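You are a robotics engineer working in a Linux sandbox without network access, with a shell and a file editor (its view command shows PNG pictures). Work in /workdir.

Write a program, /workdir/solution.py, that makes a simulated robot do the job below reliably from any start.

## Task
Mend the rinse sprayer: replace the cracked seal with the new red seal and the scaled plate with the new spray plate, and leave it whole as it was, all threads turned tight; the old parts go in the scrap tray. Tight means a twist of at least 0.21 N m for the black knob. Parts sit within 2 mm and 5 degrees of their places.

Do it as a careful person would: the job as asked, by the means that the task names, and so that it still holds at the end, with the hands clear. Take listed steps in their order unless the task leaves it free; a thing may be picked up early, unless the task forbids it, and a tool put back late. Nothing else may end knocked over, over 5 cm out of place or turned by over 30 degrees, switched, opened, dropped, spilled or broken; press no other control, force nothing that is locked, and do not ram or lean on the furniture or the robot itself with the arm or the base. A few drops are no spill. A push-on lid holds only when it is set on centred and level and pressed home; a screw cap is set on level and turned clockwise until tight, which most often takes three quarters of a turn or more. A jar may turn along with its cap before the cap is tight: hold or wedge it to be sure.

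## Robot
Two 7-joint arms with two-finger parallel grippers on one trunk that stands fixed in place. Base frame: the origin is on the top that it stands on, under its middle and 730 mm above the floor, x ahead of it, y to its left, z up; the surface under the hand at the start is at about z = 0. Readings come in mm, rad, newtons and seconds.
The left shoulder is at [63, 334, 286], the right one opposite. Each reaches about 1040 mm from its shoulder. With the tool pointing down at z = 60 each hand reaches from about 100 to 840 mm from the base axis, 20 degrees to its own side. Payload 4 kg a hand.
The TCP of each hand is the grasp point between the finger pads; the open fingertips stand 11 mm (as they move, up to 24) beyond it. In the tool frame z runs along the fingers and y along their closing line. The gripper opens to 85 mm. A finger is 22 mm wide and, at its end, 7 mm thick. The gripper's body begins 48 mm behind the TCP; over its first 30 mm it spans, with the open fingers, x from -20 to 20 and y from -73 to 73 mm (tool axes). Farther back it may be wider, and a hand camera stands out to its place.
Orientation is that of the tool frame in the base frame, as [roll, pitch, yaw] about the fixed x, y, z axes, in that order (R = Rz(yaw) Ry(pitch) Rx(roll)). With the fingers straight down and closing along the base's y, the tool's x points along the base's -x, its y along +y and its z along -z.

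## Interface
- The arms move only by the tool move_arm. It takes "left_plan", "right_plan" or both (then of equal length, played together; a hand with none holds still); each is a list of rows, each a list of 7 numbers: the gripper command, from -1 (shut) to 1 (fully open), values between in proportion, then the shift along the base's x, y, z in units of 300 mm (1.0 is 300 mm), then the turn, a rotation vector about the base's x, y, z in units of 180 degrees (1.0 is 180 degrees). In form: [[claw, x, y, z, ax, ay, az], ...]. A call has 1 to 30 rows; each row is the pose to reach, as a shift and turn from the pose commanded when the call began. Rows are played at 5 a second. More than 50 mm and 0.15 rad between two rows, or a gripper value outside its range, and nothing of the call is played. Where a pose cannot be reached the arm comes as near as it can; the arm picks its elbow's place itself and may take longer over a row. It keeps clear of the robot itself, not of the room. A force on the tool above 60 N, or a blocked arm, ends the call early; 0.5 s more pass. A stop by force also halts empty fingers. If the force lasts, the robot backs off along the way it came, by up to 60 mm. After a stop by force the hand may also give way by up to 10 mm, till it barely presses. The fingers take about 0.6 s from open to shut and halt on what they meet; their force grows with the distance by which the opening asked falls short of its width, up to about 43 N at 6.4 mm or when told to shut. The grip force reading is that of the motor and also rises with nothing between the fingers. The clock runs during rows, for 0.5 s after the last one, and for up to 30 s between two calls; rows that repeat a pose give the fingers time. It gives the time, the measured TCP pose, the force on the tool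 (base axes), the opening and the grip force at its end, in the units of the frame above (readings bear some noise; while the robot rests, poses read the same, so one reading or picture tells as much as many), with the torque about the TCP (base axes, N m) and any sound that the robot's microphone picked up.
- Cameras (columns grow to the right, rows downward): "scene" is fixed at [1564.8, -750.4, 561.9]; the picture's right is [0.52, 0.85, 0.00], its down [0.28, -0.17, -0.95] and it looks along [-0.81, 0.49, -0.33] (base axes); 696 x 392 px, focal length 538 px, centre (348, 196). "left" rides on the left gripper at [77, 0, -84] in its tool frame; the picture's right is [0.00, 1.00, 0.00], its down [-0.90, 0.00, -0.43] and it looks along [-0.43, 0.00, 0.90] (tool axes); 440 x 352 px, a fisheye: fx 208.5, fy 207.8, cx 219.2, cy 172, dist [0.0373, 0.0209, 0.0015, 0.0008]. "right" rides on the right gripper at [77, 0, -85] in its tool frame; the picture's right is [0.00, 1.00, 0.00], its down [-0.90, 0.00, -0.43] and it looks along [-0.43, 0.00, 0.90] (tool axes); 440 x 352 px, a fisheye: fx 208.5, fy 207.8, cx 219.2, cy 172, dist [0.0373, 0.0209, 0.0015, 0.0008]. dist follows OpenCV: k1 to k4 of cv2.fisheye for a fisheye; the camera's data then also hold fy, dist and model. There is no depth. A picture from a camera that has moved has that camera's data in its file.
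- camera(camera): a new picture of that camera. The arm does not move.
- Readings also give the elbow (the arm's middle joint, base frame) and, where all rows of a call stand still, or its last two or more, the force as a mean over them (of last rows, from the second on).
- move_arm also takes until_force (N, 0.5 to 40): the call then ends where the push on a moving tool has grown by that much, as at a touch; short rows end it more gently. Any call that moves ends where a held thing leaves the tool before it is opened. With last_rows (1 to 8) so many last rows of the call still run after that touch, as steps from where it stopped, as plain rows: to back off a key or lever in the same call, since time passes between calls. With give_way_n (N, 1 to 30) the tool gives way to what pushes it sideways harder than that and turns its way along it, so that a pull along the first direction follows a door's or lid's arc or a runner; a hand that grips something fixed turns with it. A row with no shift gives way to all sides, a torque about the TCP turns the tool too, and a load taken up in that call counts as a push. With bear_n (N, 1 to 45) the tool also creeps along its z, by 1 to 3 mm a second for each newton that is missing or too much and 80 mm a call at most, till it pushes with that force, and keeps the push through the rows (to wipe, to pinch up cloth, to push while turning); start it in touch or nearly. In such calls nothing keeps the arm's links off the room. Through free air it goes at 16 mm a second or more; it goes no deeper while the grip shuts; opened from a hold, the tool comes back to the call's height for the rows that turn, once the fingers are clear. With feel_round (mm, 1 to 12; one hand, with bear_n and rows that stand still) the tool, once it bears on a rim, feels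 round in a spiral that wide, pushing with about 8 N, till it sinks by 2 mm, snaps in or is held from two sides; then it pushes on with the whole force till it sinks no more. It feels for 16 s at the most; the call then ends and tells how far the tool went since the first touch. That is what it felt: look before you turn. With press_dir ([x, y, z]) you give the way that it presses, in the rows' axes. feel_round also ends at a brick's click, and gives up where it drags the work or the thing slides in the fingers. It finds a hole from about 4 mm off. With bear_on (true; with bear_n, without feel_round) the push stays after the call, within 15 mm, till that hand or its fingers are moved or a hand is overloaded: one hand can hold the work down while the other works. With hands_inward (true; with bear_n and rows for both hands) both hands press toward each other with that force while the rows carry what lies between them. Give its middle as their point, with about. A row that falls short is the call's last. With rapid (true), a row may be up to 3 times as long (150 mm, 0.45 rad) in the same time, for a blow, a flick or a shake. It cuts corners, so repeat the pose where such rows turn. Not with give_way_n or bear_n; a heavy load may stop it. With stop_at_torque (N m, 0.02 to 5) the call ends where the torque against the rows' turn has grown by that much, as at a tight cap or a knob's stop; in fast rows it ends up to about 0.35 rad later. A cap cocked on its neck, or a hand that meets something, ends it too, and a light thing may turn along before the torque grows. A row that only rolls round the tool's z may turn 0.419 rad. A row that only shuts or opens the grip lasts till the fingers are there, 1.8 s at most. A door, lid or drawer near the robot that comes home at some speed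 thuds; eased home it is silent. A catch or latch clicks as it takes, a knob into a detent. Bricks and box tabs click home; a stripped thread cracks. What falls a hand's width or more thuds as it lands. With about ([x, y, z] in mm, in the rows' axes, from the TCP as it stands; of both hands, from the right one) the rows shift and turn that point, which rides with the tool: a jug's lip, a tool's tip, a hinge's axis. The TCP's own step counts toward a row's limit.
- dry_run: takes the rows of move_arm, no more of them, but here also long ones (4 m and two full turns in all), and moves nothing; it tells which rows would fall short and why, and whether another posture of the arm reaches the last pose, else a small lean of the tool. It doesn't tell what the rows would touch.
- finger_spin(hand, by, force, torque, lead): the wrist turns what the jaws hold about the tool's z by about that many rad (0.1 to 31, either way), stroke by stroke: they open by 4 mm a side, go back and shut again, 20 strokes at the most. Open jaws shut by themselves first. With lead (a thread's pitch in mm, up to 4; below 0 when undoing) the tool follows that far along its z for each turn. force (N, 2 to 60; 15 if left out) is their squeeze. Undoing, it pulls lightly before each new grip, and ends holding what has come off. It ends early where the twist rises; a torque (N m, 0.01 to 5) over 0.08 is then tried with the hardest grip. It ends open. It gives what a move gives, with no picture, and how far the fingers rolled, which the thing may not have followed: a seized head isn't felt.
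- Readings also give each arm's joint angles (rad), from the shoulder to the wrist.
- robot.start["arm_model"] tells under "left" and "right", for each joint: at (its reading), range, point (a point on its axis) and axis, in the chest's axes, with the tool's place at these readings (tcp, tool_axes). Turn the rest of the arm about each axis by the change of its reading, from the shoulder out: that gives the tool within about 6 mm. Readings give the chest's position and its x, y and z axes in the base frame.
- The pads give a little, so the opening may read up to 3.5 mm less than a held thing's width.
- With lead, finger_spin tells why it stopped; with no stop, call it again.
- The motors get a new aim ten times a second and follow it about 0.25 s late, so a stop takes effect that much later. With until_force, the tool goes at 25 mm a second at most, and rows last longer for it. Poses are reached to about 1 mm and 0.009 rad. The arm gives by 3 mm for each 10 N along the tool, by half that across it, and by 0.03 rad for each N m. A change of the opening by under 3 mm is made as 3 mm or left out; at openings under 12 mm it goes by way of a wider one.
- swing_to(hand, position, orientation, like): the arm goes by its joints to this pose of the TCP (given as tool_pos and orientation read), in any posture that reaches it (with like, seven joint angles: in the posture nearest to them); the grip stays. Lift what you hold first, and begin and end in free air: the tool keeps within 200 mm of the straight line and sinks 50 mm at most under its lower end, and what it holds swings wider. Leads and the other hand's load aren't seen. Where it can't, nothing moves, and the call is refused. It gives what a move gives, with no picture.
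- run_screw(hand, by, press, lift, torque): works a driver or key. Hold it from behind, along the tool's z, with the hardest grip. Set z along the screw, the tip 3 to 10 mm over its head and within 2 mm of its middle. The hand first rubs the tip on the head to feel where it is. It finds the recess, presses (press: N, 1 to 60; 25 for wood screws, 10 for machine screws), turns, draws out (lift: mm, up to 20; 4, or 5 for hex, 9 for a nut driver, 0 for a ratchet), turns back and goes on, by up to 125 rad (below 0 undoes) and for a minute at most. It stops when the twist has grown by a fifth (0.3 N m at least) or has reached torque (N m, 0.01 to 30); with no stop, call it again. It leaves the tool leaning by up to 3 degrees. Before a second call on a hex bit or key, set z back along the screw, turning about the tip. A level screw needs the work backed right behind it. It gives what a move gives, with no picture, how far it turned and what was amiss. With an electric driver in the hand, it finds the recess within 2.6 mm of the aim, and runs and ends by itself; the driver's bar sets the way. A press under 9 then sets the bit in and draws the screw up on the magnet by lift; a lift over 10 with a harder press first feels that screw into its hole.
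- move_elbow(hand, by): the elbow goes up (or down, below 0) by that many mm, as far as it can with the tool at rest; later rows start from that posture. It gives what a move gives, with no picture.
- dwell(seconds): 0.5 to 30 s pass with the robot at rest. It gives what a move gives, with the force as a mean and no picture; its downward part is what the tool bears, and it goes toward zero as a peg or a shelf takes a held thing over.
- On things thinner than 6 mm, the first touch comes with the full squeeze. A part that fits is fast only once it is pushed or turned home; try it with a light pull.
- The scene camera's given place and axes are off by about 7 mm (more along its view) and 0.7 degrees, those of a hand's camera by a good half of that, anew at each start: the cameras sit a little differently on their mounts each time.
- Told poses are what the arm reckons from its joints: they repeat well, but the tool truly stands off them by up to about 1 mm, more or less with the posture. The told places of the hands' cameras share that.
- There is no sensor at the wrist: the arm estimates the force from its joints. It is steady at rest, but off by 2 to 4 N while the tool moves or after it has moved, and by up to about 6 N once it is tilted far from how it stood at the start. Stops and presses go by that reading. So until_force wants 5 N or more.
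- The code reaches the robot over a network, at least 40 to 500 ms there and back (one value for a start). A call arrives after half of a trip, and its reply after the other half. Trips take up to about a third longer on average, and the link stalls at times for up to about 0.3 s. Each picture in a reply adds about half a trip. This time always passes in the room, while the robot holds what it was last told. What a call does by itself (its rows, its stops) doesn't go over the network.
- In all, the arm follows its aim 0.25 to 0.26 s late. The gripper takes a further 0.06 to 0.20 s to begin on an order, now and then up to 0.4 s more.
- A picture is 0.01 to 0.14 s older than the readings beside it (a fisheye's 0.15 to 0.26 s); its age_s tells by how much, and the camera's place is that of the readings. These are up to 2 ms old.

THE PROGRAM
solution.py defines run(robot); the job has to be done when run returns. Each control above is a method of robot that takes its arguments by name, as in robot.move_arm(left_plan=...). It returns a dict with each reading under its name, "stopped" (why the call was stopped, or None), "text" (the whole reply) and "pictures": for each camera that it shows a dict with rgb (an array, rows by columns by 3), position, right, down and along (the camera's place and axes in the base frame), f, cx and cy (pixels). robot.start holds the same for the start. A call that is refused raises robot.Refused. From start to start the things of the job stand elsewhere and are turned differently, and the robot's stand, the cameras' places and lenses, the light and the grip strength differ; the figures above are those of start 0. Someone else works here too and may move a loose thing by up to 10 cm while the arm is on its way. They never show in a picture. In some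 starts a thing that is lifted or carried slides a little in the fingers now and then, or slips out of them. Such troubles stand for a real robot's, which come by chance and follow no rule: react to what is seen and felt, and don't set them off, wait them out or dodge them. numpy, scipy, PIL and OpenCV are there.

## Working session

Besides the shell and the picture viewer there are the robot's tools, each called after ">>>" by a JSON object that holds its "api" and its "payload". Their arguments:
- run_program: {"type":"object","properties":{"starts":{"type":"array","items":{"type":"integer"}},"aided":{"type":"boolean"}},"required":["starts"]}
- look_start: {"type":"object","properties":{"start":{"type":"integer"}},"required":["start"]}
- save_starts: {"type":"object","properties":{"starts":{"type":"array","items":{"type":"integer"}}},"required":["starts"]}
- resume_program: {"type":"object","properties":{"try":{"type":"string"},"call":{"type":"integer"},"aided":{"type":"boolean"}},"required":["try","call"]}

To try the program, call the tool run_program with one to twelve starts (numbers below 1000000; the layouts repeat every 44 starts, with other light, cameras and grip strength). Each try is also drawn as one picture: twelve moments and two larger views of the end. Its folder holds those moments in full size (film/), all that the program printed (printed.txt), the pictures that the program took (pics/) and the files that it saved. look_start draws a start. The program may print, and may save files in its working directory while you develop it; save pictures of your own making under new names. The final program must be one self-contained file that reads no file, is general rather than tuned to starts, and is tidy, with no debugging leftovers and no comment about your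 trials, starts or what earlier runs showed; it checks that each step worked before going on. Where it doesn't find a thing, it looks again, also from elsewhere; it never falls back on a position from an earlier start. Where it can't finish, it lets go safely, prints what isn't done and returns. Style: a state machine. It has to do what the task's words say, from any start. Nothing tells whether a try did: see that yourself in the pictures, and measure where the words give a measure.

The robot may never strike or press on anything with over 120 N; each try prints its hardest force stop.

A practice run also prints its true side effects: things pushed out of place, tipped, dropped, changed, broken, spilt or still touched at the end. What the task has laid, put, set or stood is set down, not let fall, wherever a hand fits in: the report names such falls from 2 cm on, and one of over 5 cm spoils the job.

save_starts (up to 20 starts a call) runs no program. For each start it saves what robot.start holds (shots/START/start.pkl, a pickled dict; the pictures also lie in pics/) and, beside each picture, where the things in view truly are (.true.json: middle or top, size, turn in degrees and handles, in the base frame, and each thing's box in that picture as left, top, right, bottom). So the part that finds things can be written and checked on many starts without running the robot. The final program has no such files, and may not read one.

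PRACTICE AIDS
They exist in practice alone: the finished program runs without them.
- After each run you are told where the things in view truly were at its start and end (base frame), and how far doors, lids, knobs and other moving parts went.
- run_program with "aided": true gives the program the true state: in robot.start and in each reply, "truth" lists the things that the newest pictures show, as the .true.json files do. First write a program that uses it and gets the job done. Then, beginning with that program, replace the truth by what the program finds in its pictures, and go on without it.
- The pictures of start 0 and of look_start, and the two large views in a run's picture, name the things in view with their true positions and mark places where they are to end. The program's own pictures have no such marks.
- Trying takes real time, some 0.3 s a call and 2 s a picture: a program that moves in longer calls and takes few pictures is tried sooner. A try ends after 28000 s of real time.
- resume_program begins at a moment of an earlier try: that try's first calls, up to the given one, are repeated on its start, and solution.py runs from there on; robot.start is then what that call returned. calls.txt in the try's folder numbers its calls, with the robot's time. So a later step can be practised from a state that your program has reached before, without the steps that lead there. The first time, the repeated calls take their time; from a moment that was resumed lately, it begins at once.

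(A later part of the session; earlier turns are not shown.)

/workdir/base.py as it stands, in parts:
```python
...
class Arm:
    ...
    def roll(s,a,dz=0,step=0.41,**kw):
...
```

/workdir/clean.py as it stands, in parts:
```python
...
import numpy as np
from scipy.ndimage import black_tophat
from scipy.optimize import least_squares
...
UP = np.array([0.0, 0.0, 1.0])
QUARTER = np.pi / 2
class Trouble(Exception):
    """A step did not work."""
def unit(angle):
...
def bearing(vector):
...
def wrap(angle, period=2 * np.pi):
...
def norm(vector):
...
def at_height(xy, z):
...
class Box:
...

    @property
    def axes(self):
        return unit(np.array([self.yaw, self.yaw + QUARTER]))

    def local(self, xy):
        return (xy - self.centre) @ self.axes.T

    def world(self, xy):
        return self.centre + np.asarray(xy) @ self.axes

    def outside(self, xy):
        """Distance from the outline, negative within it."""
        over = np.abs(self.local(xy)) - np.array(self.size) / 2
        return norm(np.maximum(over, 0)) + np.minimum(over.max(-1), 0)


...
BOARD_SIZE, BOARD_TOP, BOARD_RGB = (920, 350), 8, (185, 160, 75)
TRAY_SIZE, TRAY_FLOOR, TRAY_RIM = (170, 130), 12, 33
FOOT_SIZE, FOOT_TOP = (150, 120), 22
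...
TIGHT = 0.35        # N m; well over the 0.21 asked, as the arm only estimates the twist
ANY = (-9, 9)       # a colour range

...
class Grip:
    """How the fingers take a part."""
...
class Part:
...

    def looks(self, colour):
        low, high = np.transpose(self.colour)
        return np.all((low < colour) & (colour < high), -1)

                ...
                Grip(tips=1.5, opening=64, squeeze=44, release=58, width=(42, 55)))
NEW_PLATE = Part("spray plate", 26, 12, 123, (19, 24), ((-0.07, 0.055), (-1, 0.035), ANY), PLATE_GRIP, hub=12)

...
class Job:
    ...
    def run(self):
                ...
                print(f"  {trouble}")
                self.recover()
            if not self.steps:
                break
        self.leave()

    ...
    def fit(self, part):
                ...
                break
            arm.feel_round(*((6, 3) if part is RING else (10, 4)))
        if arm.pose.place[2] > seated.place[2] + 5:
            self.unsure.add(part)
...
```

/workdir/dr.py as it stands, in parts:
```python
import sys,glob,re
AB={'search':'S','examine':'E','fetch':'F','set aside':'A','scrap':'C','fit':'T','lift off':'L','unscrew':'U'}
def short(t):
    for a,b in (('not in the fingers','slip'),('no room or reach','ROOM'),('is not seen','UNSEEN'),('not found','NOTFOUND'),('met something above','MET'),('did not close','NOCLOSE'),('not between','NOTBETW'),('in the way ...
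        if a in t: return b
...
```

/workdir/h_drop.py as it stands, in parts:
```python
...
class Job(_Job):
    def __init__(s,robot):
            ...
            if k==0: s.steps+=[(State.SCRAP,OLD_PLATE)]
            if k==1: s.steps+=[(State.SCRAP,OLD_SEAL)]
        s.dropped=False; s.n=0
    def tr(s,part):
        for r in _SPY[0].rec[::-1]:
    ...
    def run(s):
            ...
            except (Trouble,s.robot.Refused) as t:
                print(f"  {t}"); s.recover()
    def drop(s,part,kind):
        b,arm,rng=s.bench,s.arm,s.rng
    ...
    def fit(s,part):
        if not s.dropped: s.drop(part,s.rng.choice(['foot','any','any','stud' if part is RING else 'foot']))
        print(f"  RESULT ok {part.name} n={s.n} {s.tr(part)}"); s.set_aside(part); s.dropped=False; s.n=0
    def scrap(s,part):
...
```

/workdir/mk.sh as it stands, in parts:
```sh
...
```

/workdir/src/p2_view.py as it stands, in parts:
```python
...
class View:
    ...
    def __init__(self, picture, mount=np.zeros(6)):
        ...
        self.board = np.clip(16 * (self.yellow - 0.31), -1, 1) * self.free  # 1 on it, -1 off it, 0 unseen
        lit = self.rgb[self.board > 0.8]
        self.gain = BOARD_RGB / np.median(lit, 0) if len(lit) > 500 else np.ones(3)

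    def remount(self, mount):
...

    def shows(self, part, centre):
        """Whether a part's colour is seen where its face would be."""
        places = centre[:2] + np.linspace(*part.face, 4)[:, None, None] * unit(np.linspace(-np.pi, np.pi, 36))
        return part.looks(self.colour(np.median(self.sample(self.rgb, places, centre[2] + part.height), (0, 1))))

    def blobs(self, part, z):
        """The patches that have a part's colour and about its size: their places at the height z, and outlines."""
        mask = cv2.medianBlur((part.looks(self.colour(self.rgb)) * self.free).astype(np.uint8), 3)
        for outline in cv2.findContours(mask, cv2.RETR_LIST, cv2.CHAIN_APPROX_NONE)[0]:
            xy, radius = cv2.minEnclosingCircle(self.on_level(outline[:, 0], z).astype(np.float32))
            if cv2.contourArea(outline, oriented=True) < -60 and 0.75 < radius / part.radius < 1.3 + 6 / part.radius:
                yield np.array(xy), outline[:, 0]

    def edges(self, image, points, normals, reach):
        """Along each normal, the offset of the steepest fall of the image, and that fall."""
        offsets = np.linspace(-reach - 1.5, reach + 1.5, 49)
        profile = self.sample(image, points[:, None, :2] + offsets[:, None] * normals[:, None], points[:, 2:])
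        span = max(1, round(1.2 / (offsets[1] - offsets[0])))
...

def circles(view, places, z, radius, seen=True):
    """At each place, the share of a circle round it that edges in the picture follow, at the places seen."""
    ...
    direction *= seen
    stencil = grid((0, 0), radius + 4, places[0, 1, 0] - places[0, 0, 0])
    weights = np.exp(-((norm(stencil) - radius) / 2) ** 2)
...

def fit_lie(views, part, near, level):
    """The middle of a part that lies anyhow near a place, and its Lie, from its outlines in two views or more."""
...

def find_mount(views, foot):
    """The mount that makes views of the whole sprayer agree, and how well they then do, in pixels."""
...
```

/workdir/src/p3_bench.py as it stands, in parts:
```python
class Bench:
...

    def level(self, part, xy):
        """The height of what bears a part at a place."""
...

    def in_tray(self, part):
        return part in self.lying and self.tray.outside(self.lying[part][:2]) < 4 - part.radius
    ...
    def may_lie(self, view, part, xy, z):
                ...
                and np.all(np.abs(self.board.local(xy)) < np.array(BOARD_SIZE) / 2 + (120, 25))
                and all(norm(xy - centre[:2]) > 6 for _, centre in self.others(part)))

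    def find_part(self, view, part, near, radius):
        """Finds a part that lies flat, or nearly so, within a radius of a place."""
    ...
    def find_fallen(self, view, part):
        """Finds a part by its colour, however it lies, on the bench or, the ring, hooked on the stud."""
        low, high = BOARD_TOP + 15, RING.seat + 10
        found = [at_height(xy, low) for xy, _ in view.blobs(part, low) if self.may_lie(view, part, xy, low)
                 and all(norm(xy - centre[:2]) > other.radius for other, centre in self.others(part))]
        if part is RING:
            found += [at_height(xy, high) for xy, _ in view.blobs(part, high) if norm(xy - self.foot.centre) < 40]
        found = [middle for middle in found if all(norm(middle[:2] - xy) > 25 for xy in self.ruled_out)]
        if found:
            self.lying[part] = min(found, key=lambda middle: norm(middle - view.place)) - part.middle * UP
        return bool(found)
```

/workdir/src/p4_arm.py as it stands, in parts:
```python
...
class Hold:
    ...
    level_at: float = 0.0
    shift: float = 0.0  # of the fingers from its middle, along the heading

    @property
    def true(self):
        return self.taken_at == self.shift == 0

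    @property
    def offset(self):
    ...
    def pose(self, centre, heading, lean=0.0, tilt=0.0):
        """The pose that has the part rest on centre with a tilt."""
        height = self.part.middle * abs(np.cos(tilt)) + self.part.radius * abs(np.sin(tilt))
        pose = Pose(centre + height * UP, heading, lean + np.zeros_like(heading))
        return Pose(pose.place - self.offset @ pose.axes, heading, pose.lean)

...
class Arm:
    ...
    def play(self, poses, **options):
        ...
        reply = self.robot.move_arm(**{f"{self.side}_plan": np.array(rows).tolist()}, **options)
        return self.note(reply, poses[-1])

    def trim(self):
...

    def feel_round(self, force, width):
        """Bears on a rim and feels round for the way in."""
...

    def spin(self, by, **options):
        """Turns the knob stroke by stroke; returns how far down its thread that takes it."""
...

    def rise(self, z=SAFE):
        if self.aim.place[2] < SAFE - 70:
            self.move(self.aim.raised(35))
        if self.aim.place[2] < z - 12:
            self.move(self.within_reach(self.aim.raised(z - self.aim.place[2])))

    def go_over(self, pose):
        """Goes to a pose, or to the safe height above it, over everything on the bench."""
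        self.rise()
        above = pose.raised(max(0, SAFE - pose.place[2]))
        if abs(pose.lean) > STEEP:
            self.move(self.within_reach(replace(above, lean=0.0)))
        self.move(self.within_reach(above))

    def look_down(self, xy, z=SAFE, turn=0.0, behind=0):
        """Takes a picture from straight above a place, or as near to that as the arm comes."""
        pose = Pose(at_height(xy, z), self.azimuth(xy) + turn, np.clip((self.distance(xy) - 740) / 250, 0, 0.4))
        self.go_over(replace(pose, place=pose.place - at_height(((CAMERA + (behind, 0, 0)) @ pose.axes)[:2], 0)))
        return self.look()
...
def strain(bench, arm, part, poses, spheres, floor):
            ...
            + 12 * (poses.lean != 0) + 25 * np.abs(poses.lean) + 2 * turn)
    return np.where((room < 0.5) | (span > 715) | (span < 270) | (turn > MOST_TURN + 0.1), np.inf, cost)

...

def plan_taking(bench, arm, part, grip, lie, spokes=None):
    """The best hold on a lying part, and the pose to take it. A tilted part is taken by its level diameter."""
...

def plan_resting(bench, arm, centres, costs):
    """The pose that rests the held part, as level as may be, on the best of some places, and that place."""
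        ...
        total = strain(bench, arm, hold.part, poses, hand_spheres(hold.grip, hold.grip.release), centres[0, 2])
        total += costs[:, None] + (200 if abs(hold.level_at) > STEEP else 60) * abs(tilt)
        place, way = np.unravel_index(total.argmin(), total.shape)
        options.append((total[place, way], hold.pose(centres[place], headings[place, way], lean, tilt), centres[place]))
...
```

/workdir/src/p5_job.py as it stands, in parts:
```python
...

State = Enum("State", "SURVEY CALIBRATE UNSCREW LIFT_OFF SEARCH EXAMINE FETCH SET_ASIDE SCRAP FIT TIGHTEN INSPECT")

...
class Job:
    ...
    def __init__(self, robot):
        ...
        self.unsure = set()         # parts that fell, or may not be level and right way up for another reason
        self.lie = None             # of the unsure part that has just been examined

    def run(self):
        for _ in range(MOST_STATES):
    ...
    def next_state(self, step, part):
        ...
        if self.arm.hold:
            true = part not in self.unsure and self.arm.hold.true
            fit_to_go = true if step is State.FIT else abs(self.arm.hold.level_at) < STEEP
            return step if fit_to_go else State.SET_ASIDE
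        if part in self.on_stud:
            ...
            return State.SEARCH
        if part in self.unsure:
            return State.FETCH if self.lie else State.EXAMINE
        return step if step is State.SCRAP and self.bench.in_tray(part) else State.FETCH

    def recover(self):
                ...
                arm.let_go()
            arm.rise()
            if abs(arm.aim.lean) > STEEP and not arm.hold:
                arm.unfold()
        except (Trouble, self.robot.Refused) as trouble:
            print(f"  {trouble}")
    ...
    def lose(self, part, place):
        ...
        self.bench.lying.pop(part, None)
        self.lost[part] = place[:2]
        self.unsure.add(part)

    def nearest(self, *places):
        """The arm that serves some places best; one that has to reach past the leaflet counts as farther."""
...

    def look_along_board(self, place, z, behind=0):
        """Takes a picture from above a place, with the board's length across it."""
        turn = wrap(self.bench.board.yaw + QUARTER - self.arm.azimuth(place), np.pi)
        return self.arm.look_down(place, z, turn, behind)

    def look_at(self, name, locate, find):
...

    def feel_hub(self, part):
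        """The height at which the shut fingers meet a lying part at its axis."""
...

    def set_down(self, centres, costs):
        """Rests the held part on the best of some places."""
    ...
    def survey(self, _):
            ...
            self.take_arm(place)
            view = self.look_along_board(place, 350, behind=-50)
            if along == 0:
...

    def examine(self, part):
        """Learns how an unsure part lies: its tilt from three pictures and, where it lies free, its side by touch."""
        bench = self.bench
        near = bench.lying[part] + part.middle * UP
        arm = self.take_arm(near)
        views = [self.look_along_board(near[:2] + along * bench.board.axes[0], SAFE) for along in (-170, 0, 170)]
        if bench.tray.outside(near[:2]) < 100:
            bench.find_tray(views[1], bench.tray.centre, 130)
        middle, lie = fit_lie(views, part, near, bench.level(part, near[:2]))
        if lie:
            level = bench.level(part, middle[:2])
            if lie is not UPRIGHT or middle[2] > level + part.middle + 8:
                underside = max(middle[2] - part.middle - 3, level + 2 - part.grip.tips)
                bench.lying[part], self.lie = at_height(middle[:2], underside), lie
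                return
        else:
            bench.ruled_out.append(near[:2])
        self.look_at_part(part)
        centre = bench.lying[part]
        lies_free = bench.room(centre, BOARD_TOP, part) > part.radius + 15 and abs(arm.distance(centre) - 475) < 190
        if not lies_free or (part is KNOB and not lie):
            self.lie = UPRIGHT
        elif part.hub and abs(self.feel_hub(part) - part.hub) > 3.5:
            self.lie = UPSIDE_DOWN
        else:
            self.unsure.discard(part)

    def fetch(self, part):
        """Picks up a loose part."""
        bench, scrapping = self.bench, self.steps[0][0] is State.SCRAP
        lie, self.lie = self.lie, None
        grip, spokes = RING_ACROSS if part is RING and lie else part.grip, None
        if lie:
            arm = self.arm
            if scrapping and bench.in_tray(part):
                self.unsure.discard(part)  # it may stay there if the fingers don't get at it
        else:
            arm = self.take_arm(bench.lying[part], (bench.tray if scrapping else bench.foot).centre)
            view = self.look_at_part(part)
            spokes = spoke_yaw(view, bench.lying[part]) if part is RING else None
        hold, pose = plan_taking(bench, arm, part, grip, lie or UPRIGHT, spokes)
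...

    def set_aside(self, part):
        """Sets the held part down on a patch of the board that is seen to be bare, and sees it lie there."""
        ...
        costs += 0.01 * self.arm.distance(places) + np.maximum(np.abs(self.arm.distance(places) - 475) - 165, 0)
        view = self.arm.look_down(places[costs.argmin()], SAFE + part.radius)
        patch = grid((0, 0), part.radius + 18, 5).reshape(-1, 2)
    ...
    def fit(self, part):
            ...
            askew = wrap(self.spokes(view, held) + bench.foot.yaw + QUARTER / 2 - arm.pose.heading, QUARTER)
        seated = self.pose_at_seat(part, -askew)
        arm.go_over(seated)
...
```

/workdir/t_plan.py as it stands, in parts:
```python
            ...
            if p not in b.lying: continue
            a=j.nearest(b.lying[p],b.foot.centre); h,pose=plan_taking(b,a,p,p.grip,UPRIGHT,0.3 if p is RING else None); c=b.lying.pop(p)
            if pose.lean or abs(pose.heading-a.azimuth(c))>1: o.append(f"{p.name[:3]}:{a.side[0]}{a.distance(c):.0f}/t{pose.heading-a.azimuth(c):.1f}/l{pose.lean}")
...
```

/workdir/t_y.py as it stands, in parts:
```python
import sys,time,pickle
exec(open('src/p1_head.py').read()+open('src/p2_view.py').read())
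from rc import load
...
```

```bash
cd /workdir && mkdir -p old/v17 && cp src/*.py old/v17/ && cat sub.py && cat > e1.py <<'E'
from sub import sub
# ---- head
sub(1,'from scipy.ndimage import black_tophat','from scipy.ndimage import black_tophat, map_coordinates')
sub(1,'''    def looks(self, colour):
''','''    @property
    def drums(self):
        """Radius, bottom and top of the cylinders whose outlines show: head and neck, or body and upper face."""
        if self.neck:
            return (self.radius, self.neck, self.height), (0.6 * self.radius, 0, self.neck)
        return (self.radius, 0, self.height), (self.radius, self.height, self.height)

    def depth(self, tilt):
        """How far its lowest point lies under its middle at a tilt."""
        return np.max([(self.middle - z) * np.cos(tilt) + radius * np.abs(np.sin(tilt))
                       for radius, *ends in self.drums for z in ends], 0)

    def looks(self, colour):
''')
sub(1,'((-0.07, 0.055), (-1, 0.035), ANY)','((-0.2, 0.055), (-1, 0.035), ANY)')
sub(1,'''ANY = (-9, 9) ''','''RING_LEAD = 0.024   # how far the ring is turned back as the fingers let it go and the knob comes tight
ANY = (-9, 9) ''')
# ---- view
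sub(2,'''        lit = self.rgb[self.board > 0.8]
        self.gain = BOARD_RGB / np.median(lit, 0) if len(lit) > 500 else np.ones(3)
''','''        self.gain = np.ones(3)
        lit = self.rgb[self.board > 0.8]
        unclipped = lit[lit[:, 0] < 242]
        if len(unclipped) > 300:
            hue = np.median(unclipped, 0)
            self.gain = BOARD_RGB / hue * hue[1] / np.median(lit[:, 1])
''')
sub(2,'''    def shows(self, part, centre):
        """Whether a part's colour is seen where its face would be."""
        places = centre[:2] + np.linspace(*part.face, 4)[:, None, None] * unit(np.linspace(-np.pi, np.pi, 36))
        return part.looks(self.colour(np.median(self.sample(self.rgb, places, centre[2] + part.height), (0, 1))))
''','''    def shows(self, part, centre, axes=np.eye(3)):
        """Whether a part's colour is seen where its face would be."""
        face = np.linspace(*part.face, 4)[:, None, None] * unit(np.linspace(-np.pi, np.pi, 36))
        points = centre + at_height(face, part.height) @ axes
        return part.looks(self.colour(np.median(self.sample(self.rgb, points[..., :2], points[..., 2]), (0, 1))))
''')
s=open('src/p2_view.py').read()
a=s.index('    def blobs'); b=s.index('    def edges')
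s=s[:a]+'''    def blobs(self, part, z):
        """The places, at the height z, of the patches that have a part's colour and about its size."""
        colour = self.colour(self.rgb)
        for brightest in (np.inf, 0.6, 0.3):
            mask = part.looks(colour) & (colour[..., 2] < brightest) & (self.free > 0)
            mask = cv2.medianBlur(mask.astype(np.uint8), 3)
            for outline in cv2.findContours(mask, cv2.RETR_LIST, cv2.CHAIN_APPROX_NONE)[0]:
                xy, radius = cv2.minEnclosingCircle(self.on_level(outline[:, 0], z).astype(np.float32))
                if cv2.contourArea(outline, oriented=True) < -60 and 0.75 < radius / part.radius < 1.3 + 6 / part.radius:
                    yield np.array(xy)

'''+s[b:]
a=s.index('def circles'); b=s.index('    stencil = grid((0, 0), radius + 4')
s=s[:a]+'''def edge_field(tone, blur, thinning):
    """The edges of an image, as complex numbers of twice their direction and of a size up to 1."""
    down, right = np.gradient(cv2.GaussianBlur(tone, (0, 0), blur), axis=(0, 1))
    slope = right + 1j * down
    strongest = cv2.dilate((np.abs(slope) ** 2).sum(-1), np.ones((thinning, thinning)))
    return (slope ** 2).sum(-1) / (strongest + 0.04 ** 2)


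def circles(view, places, z, radius, seen=True):
    """At each place, the share of a circle round it that edges in the picture follow, at the places seen."""
    direction = edge_field(view.sample(view.tone, places, z), 0.7, 1) * seen
'''+s[b:]
a=s.index('def fit_lie'); b=s.index('def find_mount')
s=s[:a]+'''def match_outline(view, field, part, middles, axes, corners):
    """For an array of a part's poses, how well the edges of a picture follow its outlines."""
    axis = axes[:, None, 2]
    outwards = unit(np.linspace(0, 2 * np.pi, corners, endpoint=False)) @ axes[:, :2]
    match = 0
    for radius, bottom, top in part.drums:
        rim = middles[:, None] + radius * outwards
        sight = view.place - rim
        ends = np.where((sight * outwards).sum(-1) * (sight * axis).sum(-1) > 0, bottom, top) - part.middle
        outline = view.pixels(rim + ends[..., None] * axis) @ [1, 1j]
        sides = np.roll(outline, 1, 1) - outline
        edges = map_coordinates(field, [(outline + sides / 2).imag, (outline + sides / 2).real], order=1)
        match -= (np.abs(sides) * ((edges * np.exp(-2j * np.angle(sides))).real + 0.25)).sum(1)
    return match * norm(view.place - middles.mean(0)) / (4 * np.pi * part.radius * view.picture["f"])


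def fit_lie(views, part, near, level):
    """The middle and the Lie of a part that lies anyhow near a place; level(xy) is the height of what bears it.

    Guesses of x, y, lowest height, tilt and its direction are shaken less and less, and the best are kept.
    """
    random = np.random.default_rng(0)
    tilts = np.linspace(0, np.pi, 9) if part.neck else np.linspace(0, QUARTER, 6)
    guesses = np.array([[*near, tilt, towards] for tilt, towards in product(tilts, np.radians(range(0, 360, 30)))])
    rounds = [([12, 12, 7, 0, 0], 300, 1.6, 16)]
    rounds += [(shake * np.array([3, 3, 3, 0.2, 0.4]), 40, *((1.6, 16) if shake > 0.4 else (0.6, 32)))
               for shake in np.geomspace(1, 0.08, 14)]
    for shake, count, blur, corners in rounds:
        tries = guesses[:, None] + shake * random.normal(size=(len(guesses), count, 5))
        tries[:, 0] = guesses
        x = tries.reshape(-1, 5)
        middles = at_height(x[:, :2], x[:, 2] + part.depth(x[:, 3]))
        axes = Rotation.from_euler("yz", -x[:, 3:] * [-1, -1]).inv().as_matrix()
        scores = np.mean([match_outline(view, edge_field(view.tone, blur, 3) * view.free, part, middles, axes, corners)
                          for view in views], 0)
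        afloat = np.minimum(np.abs(x[:, 2] - level(x[:, :2])), np.abs(x[:, 2] - BOARD_TOP))
        scores -= 0.01 * np.minimum(afloat, 8) + 0.02 * np.abs(np.sin(2 * x[:, 3]))
        winners = scores.reshape(-1, count).argmax(1) + count * np.arange(len(guesses))
        winners = winners[np.argsort(-scores[winners])][:len(winners) if blur > 1 else len(winners) * 3 // 4]
        guesses = x[winners]
    middle, axes, score = middles[winners[0]], axes[winners[0]], scores[winners[0]]
    if score < (0 if part.neck else 0.08) or not any(
            view.shows(part, middle - part.middle * axes[2], axes) for view in views):
        return None, None
    axis = axes[2] if part.neck else axes[2] * np.sign(axes[2, 2])
    if abs(axis[2]) > (0.94 if part.neck else 0.99):
        return middle, UPRIGHT if axis[2] > 0 else UPSIDE_DOWN
    return middle, Lie(np.arccos(axis[2]), bearing(axis))


'''.replace('-x[:, 3:] * [-1, -1]','x[:, 3:]')+s[b:]
open('src/p2_view.py','w').write(s)
# ---- bench
s=open('src/p3_bench.py').read()
a=s.index('    def level'); b=s.index('    def in_tray')
s=s[:a]+'''    def level(self, part, xy, margin=0):
        """The height of what bears a part at places, or stands within a margin of them."""
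        supports = [(self.board.outside(xy), BOARD_TOP), (self.tray.outside(xy), TRAY_FLOOR),
                    (self.foot.outside(xy), FOOT_TOP)]
        supports += [(norm(xy - centre[:2]) - other.radius, centre[2] + other.height)
                     for other, centre in self.others(part)]
        return np.max([top * (beside < margin) for beside, top in supports], 0)

'''+s[b:]
open('src/p3_bench.py','w').write(s)
sub(3,'''                and all(norm(xy - centre[:2]) > 6 for _, centre in self.others(part)))
''','''                and all(norm(xy - centre[:2]) > 6 for _, centre in self.others(part))
                and all(norm(xy - place) > 25 for place in self.ruled_out))
''')
sub(3,'''        low, high = BOARD_TOP + 15, RING.seat + 10
        found = [at_height(xy, low) for xy, _ in view.blobs(part, low) if self.may_lie(view, part, xy, low)
                 and all(norm(xy - centre[:2]) > other.radius for other, centre in self.others(part))]
        if part is RING:
            found += [at_height(xy, high) for xy, _ in view.blobs(part, high) if norm(xy - self.foot.centre) < 40]
        found = [middle for middle in found if all(norm(middle[:2] - xy) > 25 for xy in self.ruled_out)]
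        if found:
            self.lying[part] = min(found, key=lambda middle: norm(middle - view.place)) - part.middle * UP
        return bool(found)
''','''        low, high = BOARD_TOP + 15, RING.seat + 15
        found = [at_height(xy, low - 12) for xy in view.blobs(part, low) if self.may_lie(view, part, xy, low)
                 and all(norm(xy - centre[:2]) > other.radius for other, centre in self.others(part))]
        if part is RING:
            found += [at_height(xy, high - 20) for xy in view.blobs(part, high) if norm(xy - self.foot.centre) < 40]
        if found:
            self.lying[part] = min(found, key=lambda centre: norm(centre - view.place))
        return bool(found)
''')
E
python3 e1.py && ./mk.sh && cat > t_fl.py <<'E'
exec(open('t_lie.py').read().rsplit("if __name__",1)[0])
import time
np.set_printoptions(precision=0,suppress=True,linewidth=200)
PN={p.name:p for p in PARTS}; C=pickle.load(open(sys.argv[1] if len(sys.argv)>1 else 'cases.pkl','rb'))
def one(n):
    run,i,name,V,T=C[n]
    p=PN[name]; t=T[name]; c=np.array(t['centre'],float); b=bench_of({},dict(T)); views=[View(*v) for v in V]; rng=np.random.default_rng(n)
    b.leaflet_side=0; keep=b.lying.pop(p,None); hits=''
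    for v in views:
        for f in(lambda:b.find_part(v,p,c[:2]+30,300),lambda:b.find_fallen(v,p)):
            hits+='-' if not f() else 'o' if norm(b.lying.pop(p)[:2]-c[:2])<20 else 'X'
        hits+=' '
    t0=time.time()
    m,lie=fit_lie(views,p,at_height(c[:2]+rng.uniform(-12,12,2),11 if c[2]<100 else 130),lambda xy:b.level(p,xy))
    tt=t['tilt'] if p is KNOB else min(t['tilt'],180-t['tilt'])
    s='None' if m is None else f"d{m-c} tilt {np.degrees(lie.tilt):.0f}"
    bad=m is None or abs(np.degrees(lie.tilt)-tt)>10 or norm((m-c)[:2])>(7.5 if p is KNOB else 3)
    return bad,hits,f"{n} {run[9:]} {i} {name} {c} t{t['tilt']} {hits}-> {s}",time.time()-t0
from multiprocessing import Pool
with Pool(2) as P: R=P.map(one,range(len(C)))
for bad,hits,s,dt in R:
    if bad or 'o' not in hits or 'X' in hits: print('BAD' if bad else '   ',s)
print(len(R),np.mean([r[3] for r in R]))
E
time OMP_NUM_THREADS=1 python3 t_fl.py
```

```text
def sub(f,a,b):
    f='/workdir/src/'+{'1':'p1_head','2':'p2_view','3':'p3_bench','4':'p4_arm','5':'p5_job'}[str(f)]+'.py'
    s=open(f).read(); assert s.count(a)==1,(f,a,s.count(a)); open(f,'w').write(s.replace(a,b))
1373 clean.py
long 245
    5 171 183 spray plate [ 464. -294.   14.] t0 oX oo oo -> d[ 0. -0.  0.] tilt 0
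    9 176 184 blue guard ring [ 662. -254.  141.] t0 -X -o -o -> d[-0.  0.  0.] tilt 0
    11 176 255 black knob [ 402. -306.   21.] t0 oX oo oo -> d[-0.  0.  5.] tilt 0
    12 176 274 black knob [ 540. -133.   22.] t88 oX -o oo -> d[5. 2. 0.] tilt 87
    17 176 435 cracked seal [ 438. -292.   20.] t163 oo oo oX -> d[-1.  0.  0.] tilt 17
    18 176 475 blue guard ring [ 619. -141.   21.] t14 oo oo oX -> d[-1.  1. -0.] tilt 14
    19 176 494 blue guard ring [ 479. -297.   14.] t0 oX oo oo -> d[-0.  1.  0.] tilt 0
    22 177 108 spray plate [483. 155.  14.] t0 Xo oo oo -> d[-1. -0. -0.] tilt 0
    23 177 160 blue guard ring [597. 226.  40.] t20 oX oo oo -> d[-2.  0. -2.] tilt 21
    27 177 281 black knob [393. 340.  21.] t180 oo oo oX -> d[-1.  0. -5.] tilt 180
    28 177 305 black knob [449. 298.  22.] t90 oo oo oX -> d[ 2. -5. -0.] tilt 90
    31 179 99 black knob [527. -71.  22.] t90 oX oo oX -> d[4. 4. 1.] tilt 88
    36 179 610 blue guard ring [469. -31.  27.] t27 -X oo oo -> d[-1.  0. -0.] tilt 27
    37 179 629 blue guard ring [362.  51.  14.] t0 oo oo oX -> d[-1.  1.  0.] tilt 0
    47 181 393 spray plate [537. -80.  14.] t0 oX o- o- -> d[ 1.  0. -1.] tilt 0
BAD 54 183 198 spray plate [523. 107.  34.] t90 -o Xo -X -> None
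BAD 72 186 392 spray plate [523. 154.  33.] t90 -- -- -o -> None
    80 187 220 spray plate [ 453. -139.   30.] t0 o- XX oo -> d[-1.  1.  0.] tilt 0
    94 192 400 spray plate [621. 115.  26.] t29 oX o- oX -> d[-1. -0. -0.] tilt 28
    101 200 287 black knob [ 651. -293.   21.] t0 oX oo oo -> d[-1.  1.  6.] tilt 0
    103 200 335 black knob [ 656. -288.   21.] t0 oX oo oo -> d[-0.  1.  6.] tilt 0
    106 200 426 blue guard ring [ 468. -295.   14.] t0 oo oo oX -> d[-2.  1.  1.] tilt 0
    112 200 640 blue guard ring [ 512. -145.   26.] t155 -X oo -- -> d[-1.  1.  1.] tilt 29
    114 200 672 blue guard ring [ 490. -288.   14.] t180 oX oo oo -> d[-1.  1.  0.] tilt 0
    115 200 705 blue guard ring [ 472. -306.   14.] t0 oo oo oX -> d[-1. -0.  1.] tilt 0
BAD 117 205 128 spray plate [510. 219.  34.] t90 -o -o -- -> None
BAD 118 205 580 black knob [ 342. -194.   22.] t90 -- -- -X -> None
    121 208 156 spray plate [462. 187.  14.] t0 oX oo oo -> d[ 1. -0.  1.] tilt 0
    122 208 210 black knob [556. 232.  30.] t133 -X oX -- -> d[ 4.  1. -4.] tilt 135
    123 208 225 black knob [555. 230.  30.] t156 -X oX -- -> d[ 3. -0. -4.] tilt 156
BAD 124 208 240 black knob [554. 230.  29.] t160 o- oX o- -> d[ 1. -0. -3.] tilt 180
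    125 208 255 black knob [554. 231.  26.] t180 -X -X o- -> d[ 2.  1. -8.] tilt 180
    127 208 440 spray plate [506.  13.  30.] t0 oX -X o- -> d[0. 1. 0.] tilt 0
128 1.6939681507647038
real	2m3.525s
user	3m54.912s
sys	0m6.838s
```

```bash
cd /workdir && cat > e2.py <<'E'
from sub import sub
sub(2,'''    if score < (0 if part.neck else 0.08) or not any(
            view.shows(part, middle - part.middle * axes[2], axes) for view in views):
''','''    coloured = any(view.shows(part, middle - part.height * axes[2], axes) for view in views)
    if score < (0 if part.neck else 0.08) or not coloured:
''')
sub(2,'''                if cv2.contourArea(outline, oriented=True) < -60 and 0.75 < radius / part.radius < 1.3 + 6 / part.radius:
''','''                if cv2.contourArea(outline, oriented=True) < -60 and 0.75 * part.radius < radius < 1.3 * part.radius + 6:
'''.replace('cv2.contourArea(outline, oriented=True)','cv2.contourArea(outline, True)'))
# ---- arm
sub(4,'''        height = self.part.middle * abs(np.cos(tilt)) + self.part.radius * abs(np.sin(tilt))
        pose = Pose(centre + height * UP, heading, lean + np.zeros_like(heading))
''','''        pose = Pose(centre + self.part.depth(tilt) * UP, heading, lean + np.zeros_like(heading))
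''')
sub(4,'''        self.rise()
        above = pose.raised(max(0, SAFE - pose.place[2]))
        if abs(pose.lean) > STEEP:
            self.move(self.within_reach(replace(above, lean=0.0)))
        self.move(self.within_reach(above))
''','''        self.rise()
        if np.abs(self.read("joint angles")[:3]).max() > 1.5:
            self.unfold()
        above = pose.raised(max(0, self.safe - pose.place[2]))
        lean = max(abs(pose.lean), abs(self.aim.lean))
        if lean > STEEP or lean * abs(pose.heading - self.aim.heading) > 0.25:
            for upright in (replace(self.aim, lean=0.0), replace(above, lean=0.0)):
                self.move(self.within_reach(upright))
        self.move(self.within_reach(above))
''')
sub(4,'''    def rise(self, z=SAFE):
        if self.aim.place[2] < SAFE - 70:
            self.move(self.aim.raised(35))
        if self.aim.place[2] < z - 12:
''','''    @property
    def safe(self):
        """The height at which the hand and what it holds clear the sprayer."""
        return SAFE + 25 * bool(self.hold and not self.hold.true)

    def rise(self, z=0):
        z = max(z, self.safe)
        if self.aim.place[2] < SAFE - 70:
            self.move(self.aim.raised(35))
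        if self.aim.place[2] < z - 12:
''')
sub(4,'''    shift: float = 0.0  # of the fingers from its middle, along the heading

    @property
    def true(self):
        return self.taken_at == self.shift == 0
''','''    shift: float = 0.0  # of the fingers from its middle, along the heading
    sure: bool = True   # it lay level and right way up

    @property
    def true(self):
        return self.sure and self.taken_at == self.shift == 0
''')
sub(4,'''    return np.where((room < 0.5) | (span > 715)''','''    if np.max(poses.lean) > STEEP:  # a low wrist stays over the board, and far enough out to keep the elbow up
        cost += 0.5 * np.maximum(bench.board.outside(poses.wrist[..., :2]), 0) + 0.3 * np.maximum(540 - span, 0)
    return np.where((room < 0.5) | (span > 710)''')
s=open('src/p4_arm.py').read()
a=s.index('def plan_taking'); b=s.index('def plan_resting')
s=s[:a]+'''def plan_taking(bench, arm, part, centre, grip, lie=UPRIGHT, spokes=None):
    """The best hold on a lying part, and the pose to take it. A tilted part is best taken by its level diameter."""
    headings = arm.azimuth(centre) + np.linspace(-MOST_TURN, MOST_TURN, 29)
    tilts, skews = np.full_like(headings, lie.tilt), 0
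    if lie.towards is not None:
        headings = np.concatenate([headings, headings + wrap(lie.towards - headings, np.pi)])
        tilts, skews = lie.tilt * np.cos(headings - lie.towards), np.abs(np.sin(headings - lie.towards))
    elif spokes is not None:
        headings += wrap(spokes + QUARTER / 2 - headings, QUARTER)
    floor = max(centre[2], bench.level(part, centre[:2], 12))
    options = []
    for lean, shift in product(LEANS, (0,) if grip.aside or not grip.opening else (0, -7, 7)):
        hold = Hold(part, grip, lean, shift=shift)
        poses = hold.pose(centre, headings, lean)
        hard_to_right = np.maximum(np.abs(lean + tilts - 0.25) - 0.8, 0)
        costs = strain(bench, arm, part, poses, hand_spheres(grip, grip.opening), floor)
        costs += 120 * hard_to_right + 400 * skews * np.sin(lie.tilt) + 4 * abs(shift)
        way = costs.argmin()
        options.append((costs[way], replace(hold, level_at=lean + tilts[way]), hold.pose(centre, headings[way], lean)))
    return cheapest(options, part)


'''+s[b:]
open('src/p4_arm.py','w').write(s)
sub(4,'''        total += costs[:, None] + (200 if abs(hold.level_at) > STEEP else 60) * abs(tilt)
''','''        total += costs[:, None] + (200 if abs(hold.level_at) > STEEP else 60) * abs(tilt) + 200 * (abs(tilt) > 1.2)
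''')
# ---- job
sub(5,'''State = Enum("State", "SURVEY CALIBRATE UNSCREW LIFT_OFF SEARCH EXAMINE FETCH SET_ASIDE SCRAP FIT TIGHTEN INSPECT")''',
'''State = Enum("State", "SURVEY CALIBRATE UNSCREW LIFT_OFF SEARCH EXAMINE DRAG FETCH SET_ASIDE SCRAP FIT TIGHTEN INSPECT")''')
sub(5,'''        self.lie = None             # of the unsure part that has just been examined
''','''        self.lie = None             # of the unsure part that has just been examined
        self.misses = 0             # tries in a row that did not get the fingers on it
''')
sub(5,'''            true = part not in self.unsure and self.arm.hold.true
            fit_to_go = true if step is State.FIT else abs(self.arm.hold.level_at) < STEEP
''','''            fit_to_go = self.arm.hold.true if step is State.FIT else abs(self.arm.hold.level_at) < STEEP
''')
sub(5,'''        if part in self.unsure:
            return State.FETCH if self.lie else State.EXAMINE
''','''        if part in self.unsure and not self.lie:
            return State.EXAMINE
        if part in self.unsure:
            return State.DRAG if self.misses % 2 and self.bench.lying[part][2] < 60 else State.FETCH
''')
sub(5,'''            arm.rise()
            if abs(arm.aim.lean) > STEEP and not arm.hold:
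                arm.unfold()
''','''            arm.rise()
            if abs(arm.aim.lean) > STEEP:
                arm.unfold()
''')
sub(5,'''        self.lost[part] = place[:2]
        self.unsure.add(part)
''','''        self.lost[part], self.misses = place[:2], 0
        self.unsure.add(part)
''')
sub(5,'''    def look_along_board(self, place, z, behind=0):
        """Takes a picture from above a place, with the board's length across it."""
        turn = wrap(self.bench.board.yaw + QUARTER - self.arm.azimuth(place), np.pi)
        return self.arm.look_down(place, z, turn, behind)
''','''    def look_across(self, place, way, z, behind=0):
        """Takes a picture from above a place, with a direction running across its width."""
        return self.arm.look_down(place, z, wrap(way + QUARTER - self.arm.azimuth(place), np.pi), behind)
''')
sub(5,'self.look_along_board(place, 350, behind=-50)','self.look_across(place, bench.board.yaw, 350, behind=-50)')
s=open('src/p5_job.py').read()
a=s.index('    def feel_hub'); b=s.index('    def set_down')
s=s[:a]+'''    def touch(self, part, centre):
        """Sets the shut fingertips on a lying part, over centre; returns the height at which they meet it."""
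        arm = self.arm
        _, pose = plan_taking(self.bench, arm, part, centre, Grip(part.height, 0, 0, 0, (0, 0)))
        arm.opening = 0
        arm.go_over(pose)
        arm.move(pose.raised(30))
        arm.feel(pose.raised(-part.height - 4), force=6, pace=1.2)
        return part.height + arm.pose.place[2] - pose.place[2]

'''+s[b:]
a=s.index('    def examine'); b=s.index('    def set_aside')
s=s[:a]+'''    def examine(self, part):
        """Learns how an unsure part lies: its tilt from four pictures and, where it lies free, its side by touch."""
        bench = self.bench
        near = bench.lying[part]
        arm = self.take_arm(near)
        front = bench.board.yaw - bench.leaflet_side * QUARTER
        views = [self.look_across(near[:2] + far * unit(front + turn), front + turn, SAFE)
                 for far, turn in ((160, QUARTER), (140, 0), (160, -QUARTER), (0, -QUARTER))]
        if bench.tray.outside(near[:2]) < 100:
            bench.find_tray(views[-1], bench.tray.centre, 130)
        middle, lie = fit_lie(views, part, near, lambda xy: bench.level(part, xy))
        if self.misses > 4 and self.steps[0][0] is State.SCRAP and bench.in_tray(part):
            self.unsure.discard(part)
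            return
        if not lie or self.misses > 4:
            bench.ruled_out.append(near[:2])
            self.lose(part, near)
            raise Trouble(f"the {part.name} is not where it seemed to be")
        centre = bench.lying[part] = middle - (part.middle + 3 * np.sin(lie.tilt)) * UP
        lies_free = (bench.room(centre, BOARD_TOP, part) > part.radius + 15 and abs(arm.distance(centre) - 475) < 190
                     and bench.board.outside(centre[:2]) < -part.radius)
        if lie is not UPRIGHT or not lies_free:
            self.lie = lie
            return
        centre[2] = BOARD_TOP
        if part.hub and abs(self.touch(part, centre) - part.hub) > 3.5:
            self.lie = UPSIDE_DOWN
        else:
            self.unsure.discard(part)

    def drag(self, part):
        """Draws a part that the fingers don't get round towards more room, with their tips on its face."""
        bench, arm, centre = self.bench, self.arm, self.bench.lying[part]
        lie, self.lie = self.lie, None
        self.misses += 1
        ways = at_height(unit(np.radians(range(0, 360, 10))), 0)
        paths = at_height(centre[:2], 0) + np.arange(5, 50, 5)[:, None, None] * ways
        room = bench.room(paths, bench.level(part, centre[:2]), part)
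        way = ways[np.minimum(room, 20 - bench.board.outside(paths[..., :2])).sum(0).argmax()]
        self.touch(part, centre + np.mean(part.face) * np.cos(lie.tilt) * way * (part is not KNOB))
        arm.slide(35 * way, force=6)
        bench.lying[part] = centre + 30 * way
        arm.rise()

    def fetch(self, part):
        """Picks up a loose part."""
        bench, scrapping = self.bench, self.steps[0][0] is State.SCRAP
        lie, self.lie = self.lie, None
        grip, spokes = RING_ACROSS if part is RING and lie else part.grip, None
        if lie:
            arm = self.arm
        else:
            arm = self.take_arm(bench.lying[part], (bench.tray if scrapping else bench.foot).centre)
            view = self.look_at_part(part)
            spokes = spoke_yaw(view, bench.lying[part]) if part is RING else None
        centre = bench.lying[part]
        self.misses += 1
        if self.misses > 1:
            self.unsure.add(part)
        hold, pose = plan_taking(bench, arm, part, centre, grip, lie or UPRIGHT, spokes)
        arm.opening = grip.opening
        arm.go_over(pose)
        arm.move(pose.raised(35))
        if arm.feel(pose, force=7, pace=2.5) and not (lie and arm.pose.place[2] < pose.place[2] + 7):
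            raise Trouble(f"the fingers met something above the {part.name}")
        if not lie:
            places = grid(centre, 60, 2)
            score = circles(arm.look(), places, centre[2] + part.height, part.radius)
            if score[norm(places - centre[:2]) < 4.5].max() < max(0.85 * score.max(), 0.4):
                raise Trouble(f"the {part.name} is not between the fingers")
        arm.close_on(replace(hold, sure=part not in self.unsure))
        self.misses = 0
        del bench.lying[part]
        arm.rise()
        arm.check_hold()

'''+s[b:]
open('src/p5_job.py','w').write(s)
sub(5,'seated = self.pose_at_seat(part, -askew)','seated = self.pose_at_seat(part, RING_LEAD - askew)')
sub(5,'''            self.unsure.add(part)
            raise Trouble(f"the {part.name} does not go on the stud")''','''            self.unsure.add(part)
            arm.hold.sure = False
            raise Trouble(f"the {part.name} does not go on the stud")''')
sub(5,'view = self.arm.look_down(places[costs.argmin()], SAFE + part.radius)','view = self.arm.look_down(places[costs.argmin()], SAFE + 25)')
sub(4,'''    def spin(self, by, **options):''','''    def slide(self, by, force):
        """Moves the fingertips over what they bear on."""
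        self.play([replace(self.aim, place=self.aim.place + share * by) for share in np.linspace(0, 1, 12)],
                  bear_n=force, press_dir=[0, 0, -1])
        self.note(self.reply)

    def spin(self, by, **options):''')
E
python3 e2.py && ./mk.sh && sed -i 's/plan_taking(b,a,p,p.grip,UPRIGHT/plan_taking(b,a,p,b.lying[p],p.grip,UPRIGHT/' t_plan.py && python3 t_plan.py | cut -c1-190 | awk 'NR%3==2 || /room/'
```

```text
1409 clean.py
1 -180 kn:l390/184/t0.0/l0.0 ri:l628/119/t-0.2/l0.0 pl:l802/46/t-0.3/l0.42 se:l857/19/t0.0/l0.55 2.3s
4 45 kn:r487/173/t0.0/l0.0 ri:r629/131/t0.0/l0.0 pl:r332/38/t-0.9/l0.0 se:r306/31/t-1.6/l0.0 red:r780/t0.0/l0.3 2.3s
7 90 kn:r360/166/t0.0/l0.0 ri:r520/200/t0.0/l0.0 pl:r458/27/t0.0/l0.0 se:r436/42/t1.3/l0.0 2.2s
10 -180 kn:l598/143/t0.0/l0.0 ri:l318/224/t0.3/l0.0 pl:l802/46/t-0.3/l0.42 se:l857/19/t0.0/l0.55 2.4s
13 -180 kn:l543/120/t-0.3/l0.0 ri:l318/270/t0.2/l0.0 pl:l835/46/t-0.3/l0.55 se:l891/18/t0.0/l0.68 2.4s
16 180 kn:l480/154/t0.2/l0.0 ri:l361/260/t0.0/l0.0 pl:l796/46/t-0.3/l0.42 se:l852/18/t0.0/l0.55 2.3s
19 89 kn:l472/149/t0.0/l0.0 ri:l555/178/t0.0/l0.0 pl:r456/27/t0.0/l0.0 se:r436/42/t-1.4/l0.0 2.2s
22 90 kn:l486/141/t0.0/l0.0 ri:l488/172/t0.0/l0.0 pl:r465/27/t0.0/l0.0 se:r442/42/t-1.3/l0.0 2.2s
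25 90 kn:l350/187/t0.0/l0.0 ri:l559/184/t0.0/l0.0 pl:r461/27/t0.0/l0.0 se:r440/42/t-1.4/l0.0 2.2s
28 89 kn:r369/165/t0.0/l0.0 ri:r542/173/t0.0/l0.0 pl:r455/27/t0.0/l0.0 se:r424/42/t-1.1/l0.0 2.1s
31 90 kn:l371/167/t0.0/l0.0 ri:l614/149/t0.0/l0.0 pl:r455/27/t0.0/l0.0 se:r434/42/t-1.4/l0.0 2.2s
34 90 kn:r599/124/t0.0/l0.0 ri:r637/159/t0.0/l0.0 pl:r465/27/t0.0/l0.0 se:r442/42/t-1.3/l0.0 2.3s
37 45 kn:r468/181/t0.0/l0.0 ri:r454/165/t0.0/l0.0 pl:r321/27/t-1.4/l0.0 se:r300/31/t-1.6/l0.0 blu:r454/t-1.0/l0.0 2.2s
40 90 kn:l467/153/t0.0/l0.0 ri:l484/176/t0.0/l0.0 pl:r481/27/t-0.2/l0.0 se:r471/42/t0.9/l0.0 2.2s
43 -180 kn:l501/186/t0.0/l0.0 ri:l394/261/t0.0/l0.0 pl:l812/46/t-0.2/l0.42 se:l860/17/t0.0/l0.55 2.4s
```

```bash
cd /workdir && cat > e3.py <<'E'
from sub import sub
sub(5,'''        if self.misses > 1:
            self.unsure.add(part)
        hold, pose''','''        hold, pose''')
sub(5,'''                self.recover()
            if not self.steps:''','''                self.recover()
                if self.misses > 1:
                    self.unsure.add(part)
            if not self.steps:''')
sub(4,'''        return self.note(reply, poses[-1])
''','''        return self.note(reply, None if "bear_n" in options else poses[-1])
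''')
s=open('src/p4_arm.py').read()
a=s.index('    def feel_round'); b=s.index('    def spin')
open('src/p4_arm.py','w').write(s[:a]+s[b:])
sub(5,'''            arm.feel_round(*((6, 3) if part is RING else (10, 4)))
''','''            arm.play([arm.aim] * 3, bear_n=6 if part is RING else 10, feel_round=3 if part is RING else 4)
''')
sub(5,'''        arm.slide(35 * way, force=6)
''','''        arm.play([replace(arm.aim, place=arm.aim.place + far * way) for far in range(0, 36, 3)],
                 bear_n=6, press_dir=[0, 0, -1])
''')
sub(5,'''            self.unsure.discard(part)

    def drag''','''            self.unsure.discard(part)
        arm.rise()

    def drag''')
s=open('h_drop.py').read()
s=s.replace("if k==1: s.steps+=[(State.SCRAP,OLD_SEAL)]","if k==1: s.steps+=[(State.SCRAP,OLD_SEAL),(State.FIT,NEW_SEAL)]")
s=s.replace("s.n>13","s.n>16").replace("s.dropped=False; s.n=0\n            s.steps=[x","s.dropped=False; s.n=0; s.misses=0\n            s.steps=[x")
s=s.replace("""print(f"  {t}"); s.recover()""","""print(f"  {t}"); s.recover()
                if s.misses>1: s.unsure.add(part)""")
s=s.replace("""s.set_aside(part); s.dropped=False; s.n=0""","""(super().fit if part is NEW_SEAL else s.set_aside)(part); s.dropped=False; s.n=0""")
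open('h_drop.py','w').write(s)
s=open('dr.py').read()
s=s.replace("'unscrew':'U'","'unscrew':'U','drag':'D'").replace("('is not seen','UNSEEN')","('is not seen','UNSEEN'),('seemed','NOFIT')")
open('dr.py','w').write(s)
E
python3 e3.py && ./mk.sh h_drop.py && python3 names.py
```

```text
1400 clean.py
undefined set()
unused {'fetch', 'search', 'survey', 'inspect', 'scrap', 'lift_off', 'calibrate', 'tighten', 'drag', 'examine', 'unscrew', '__init__'}
attrs set()
```

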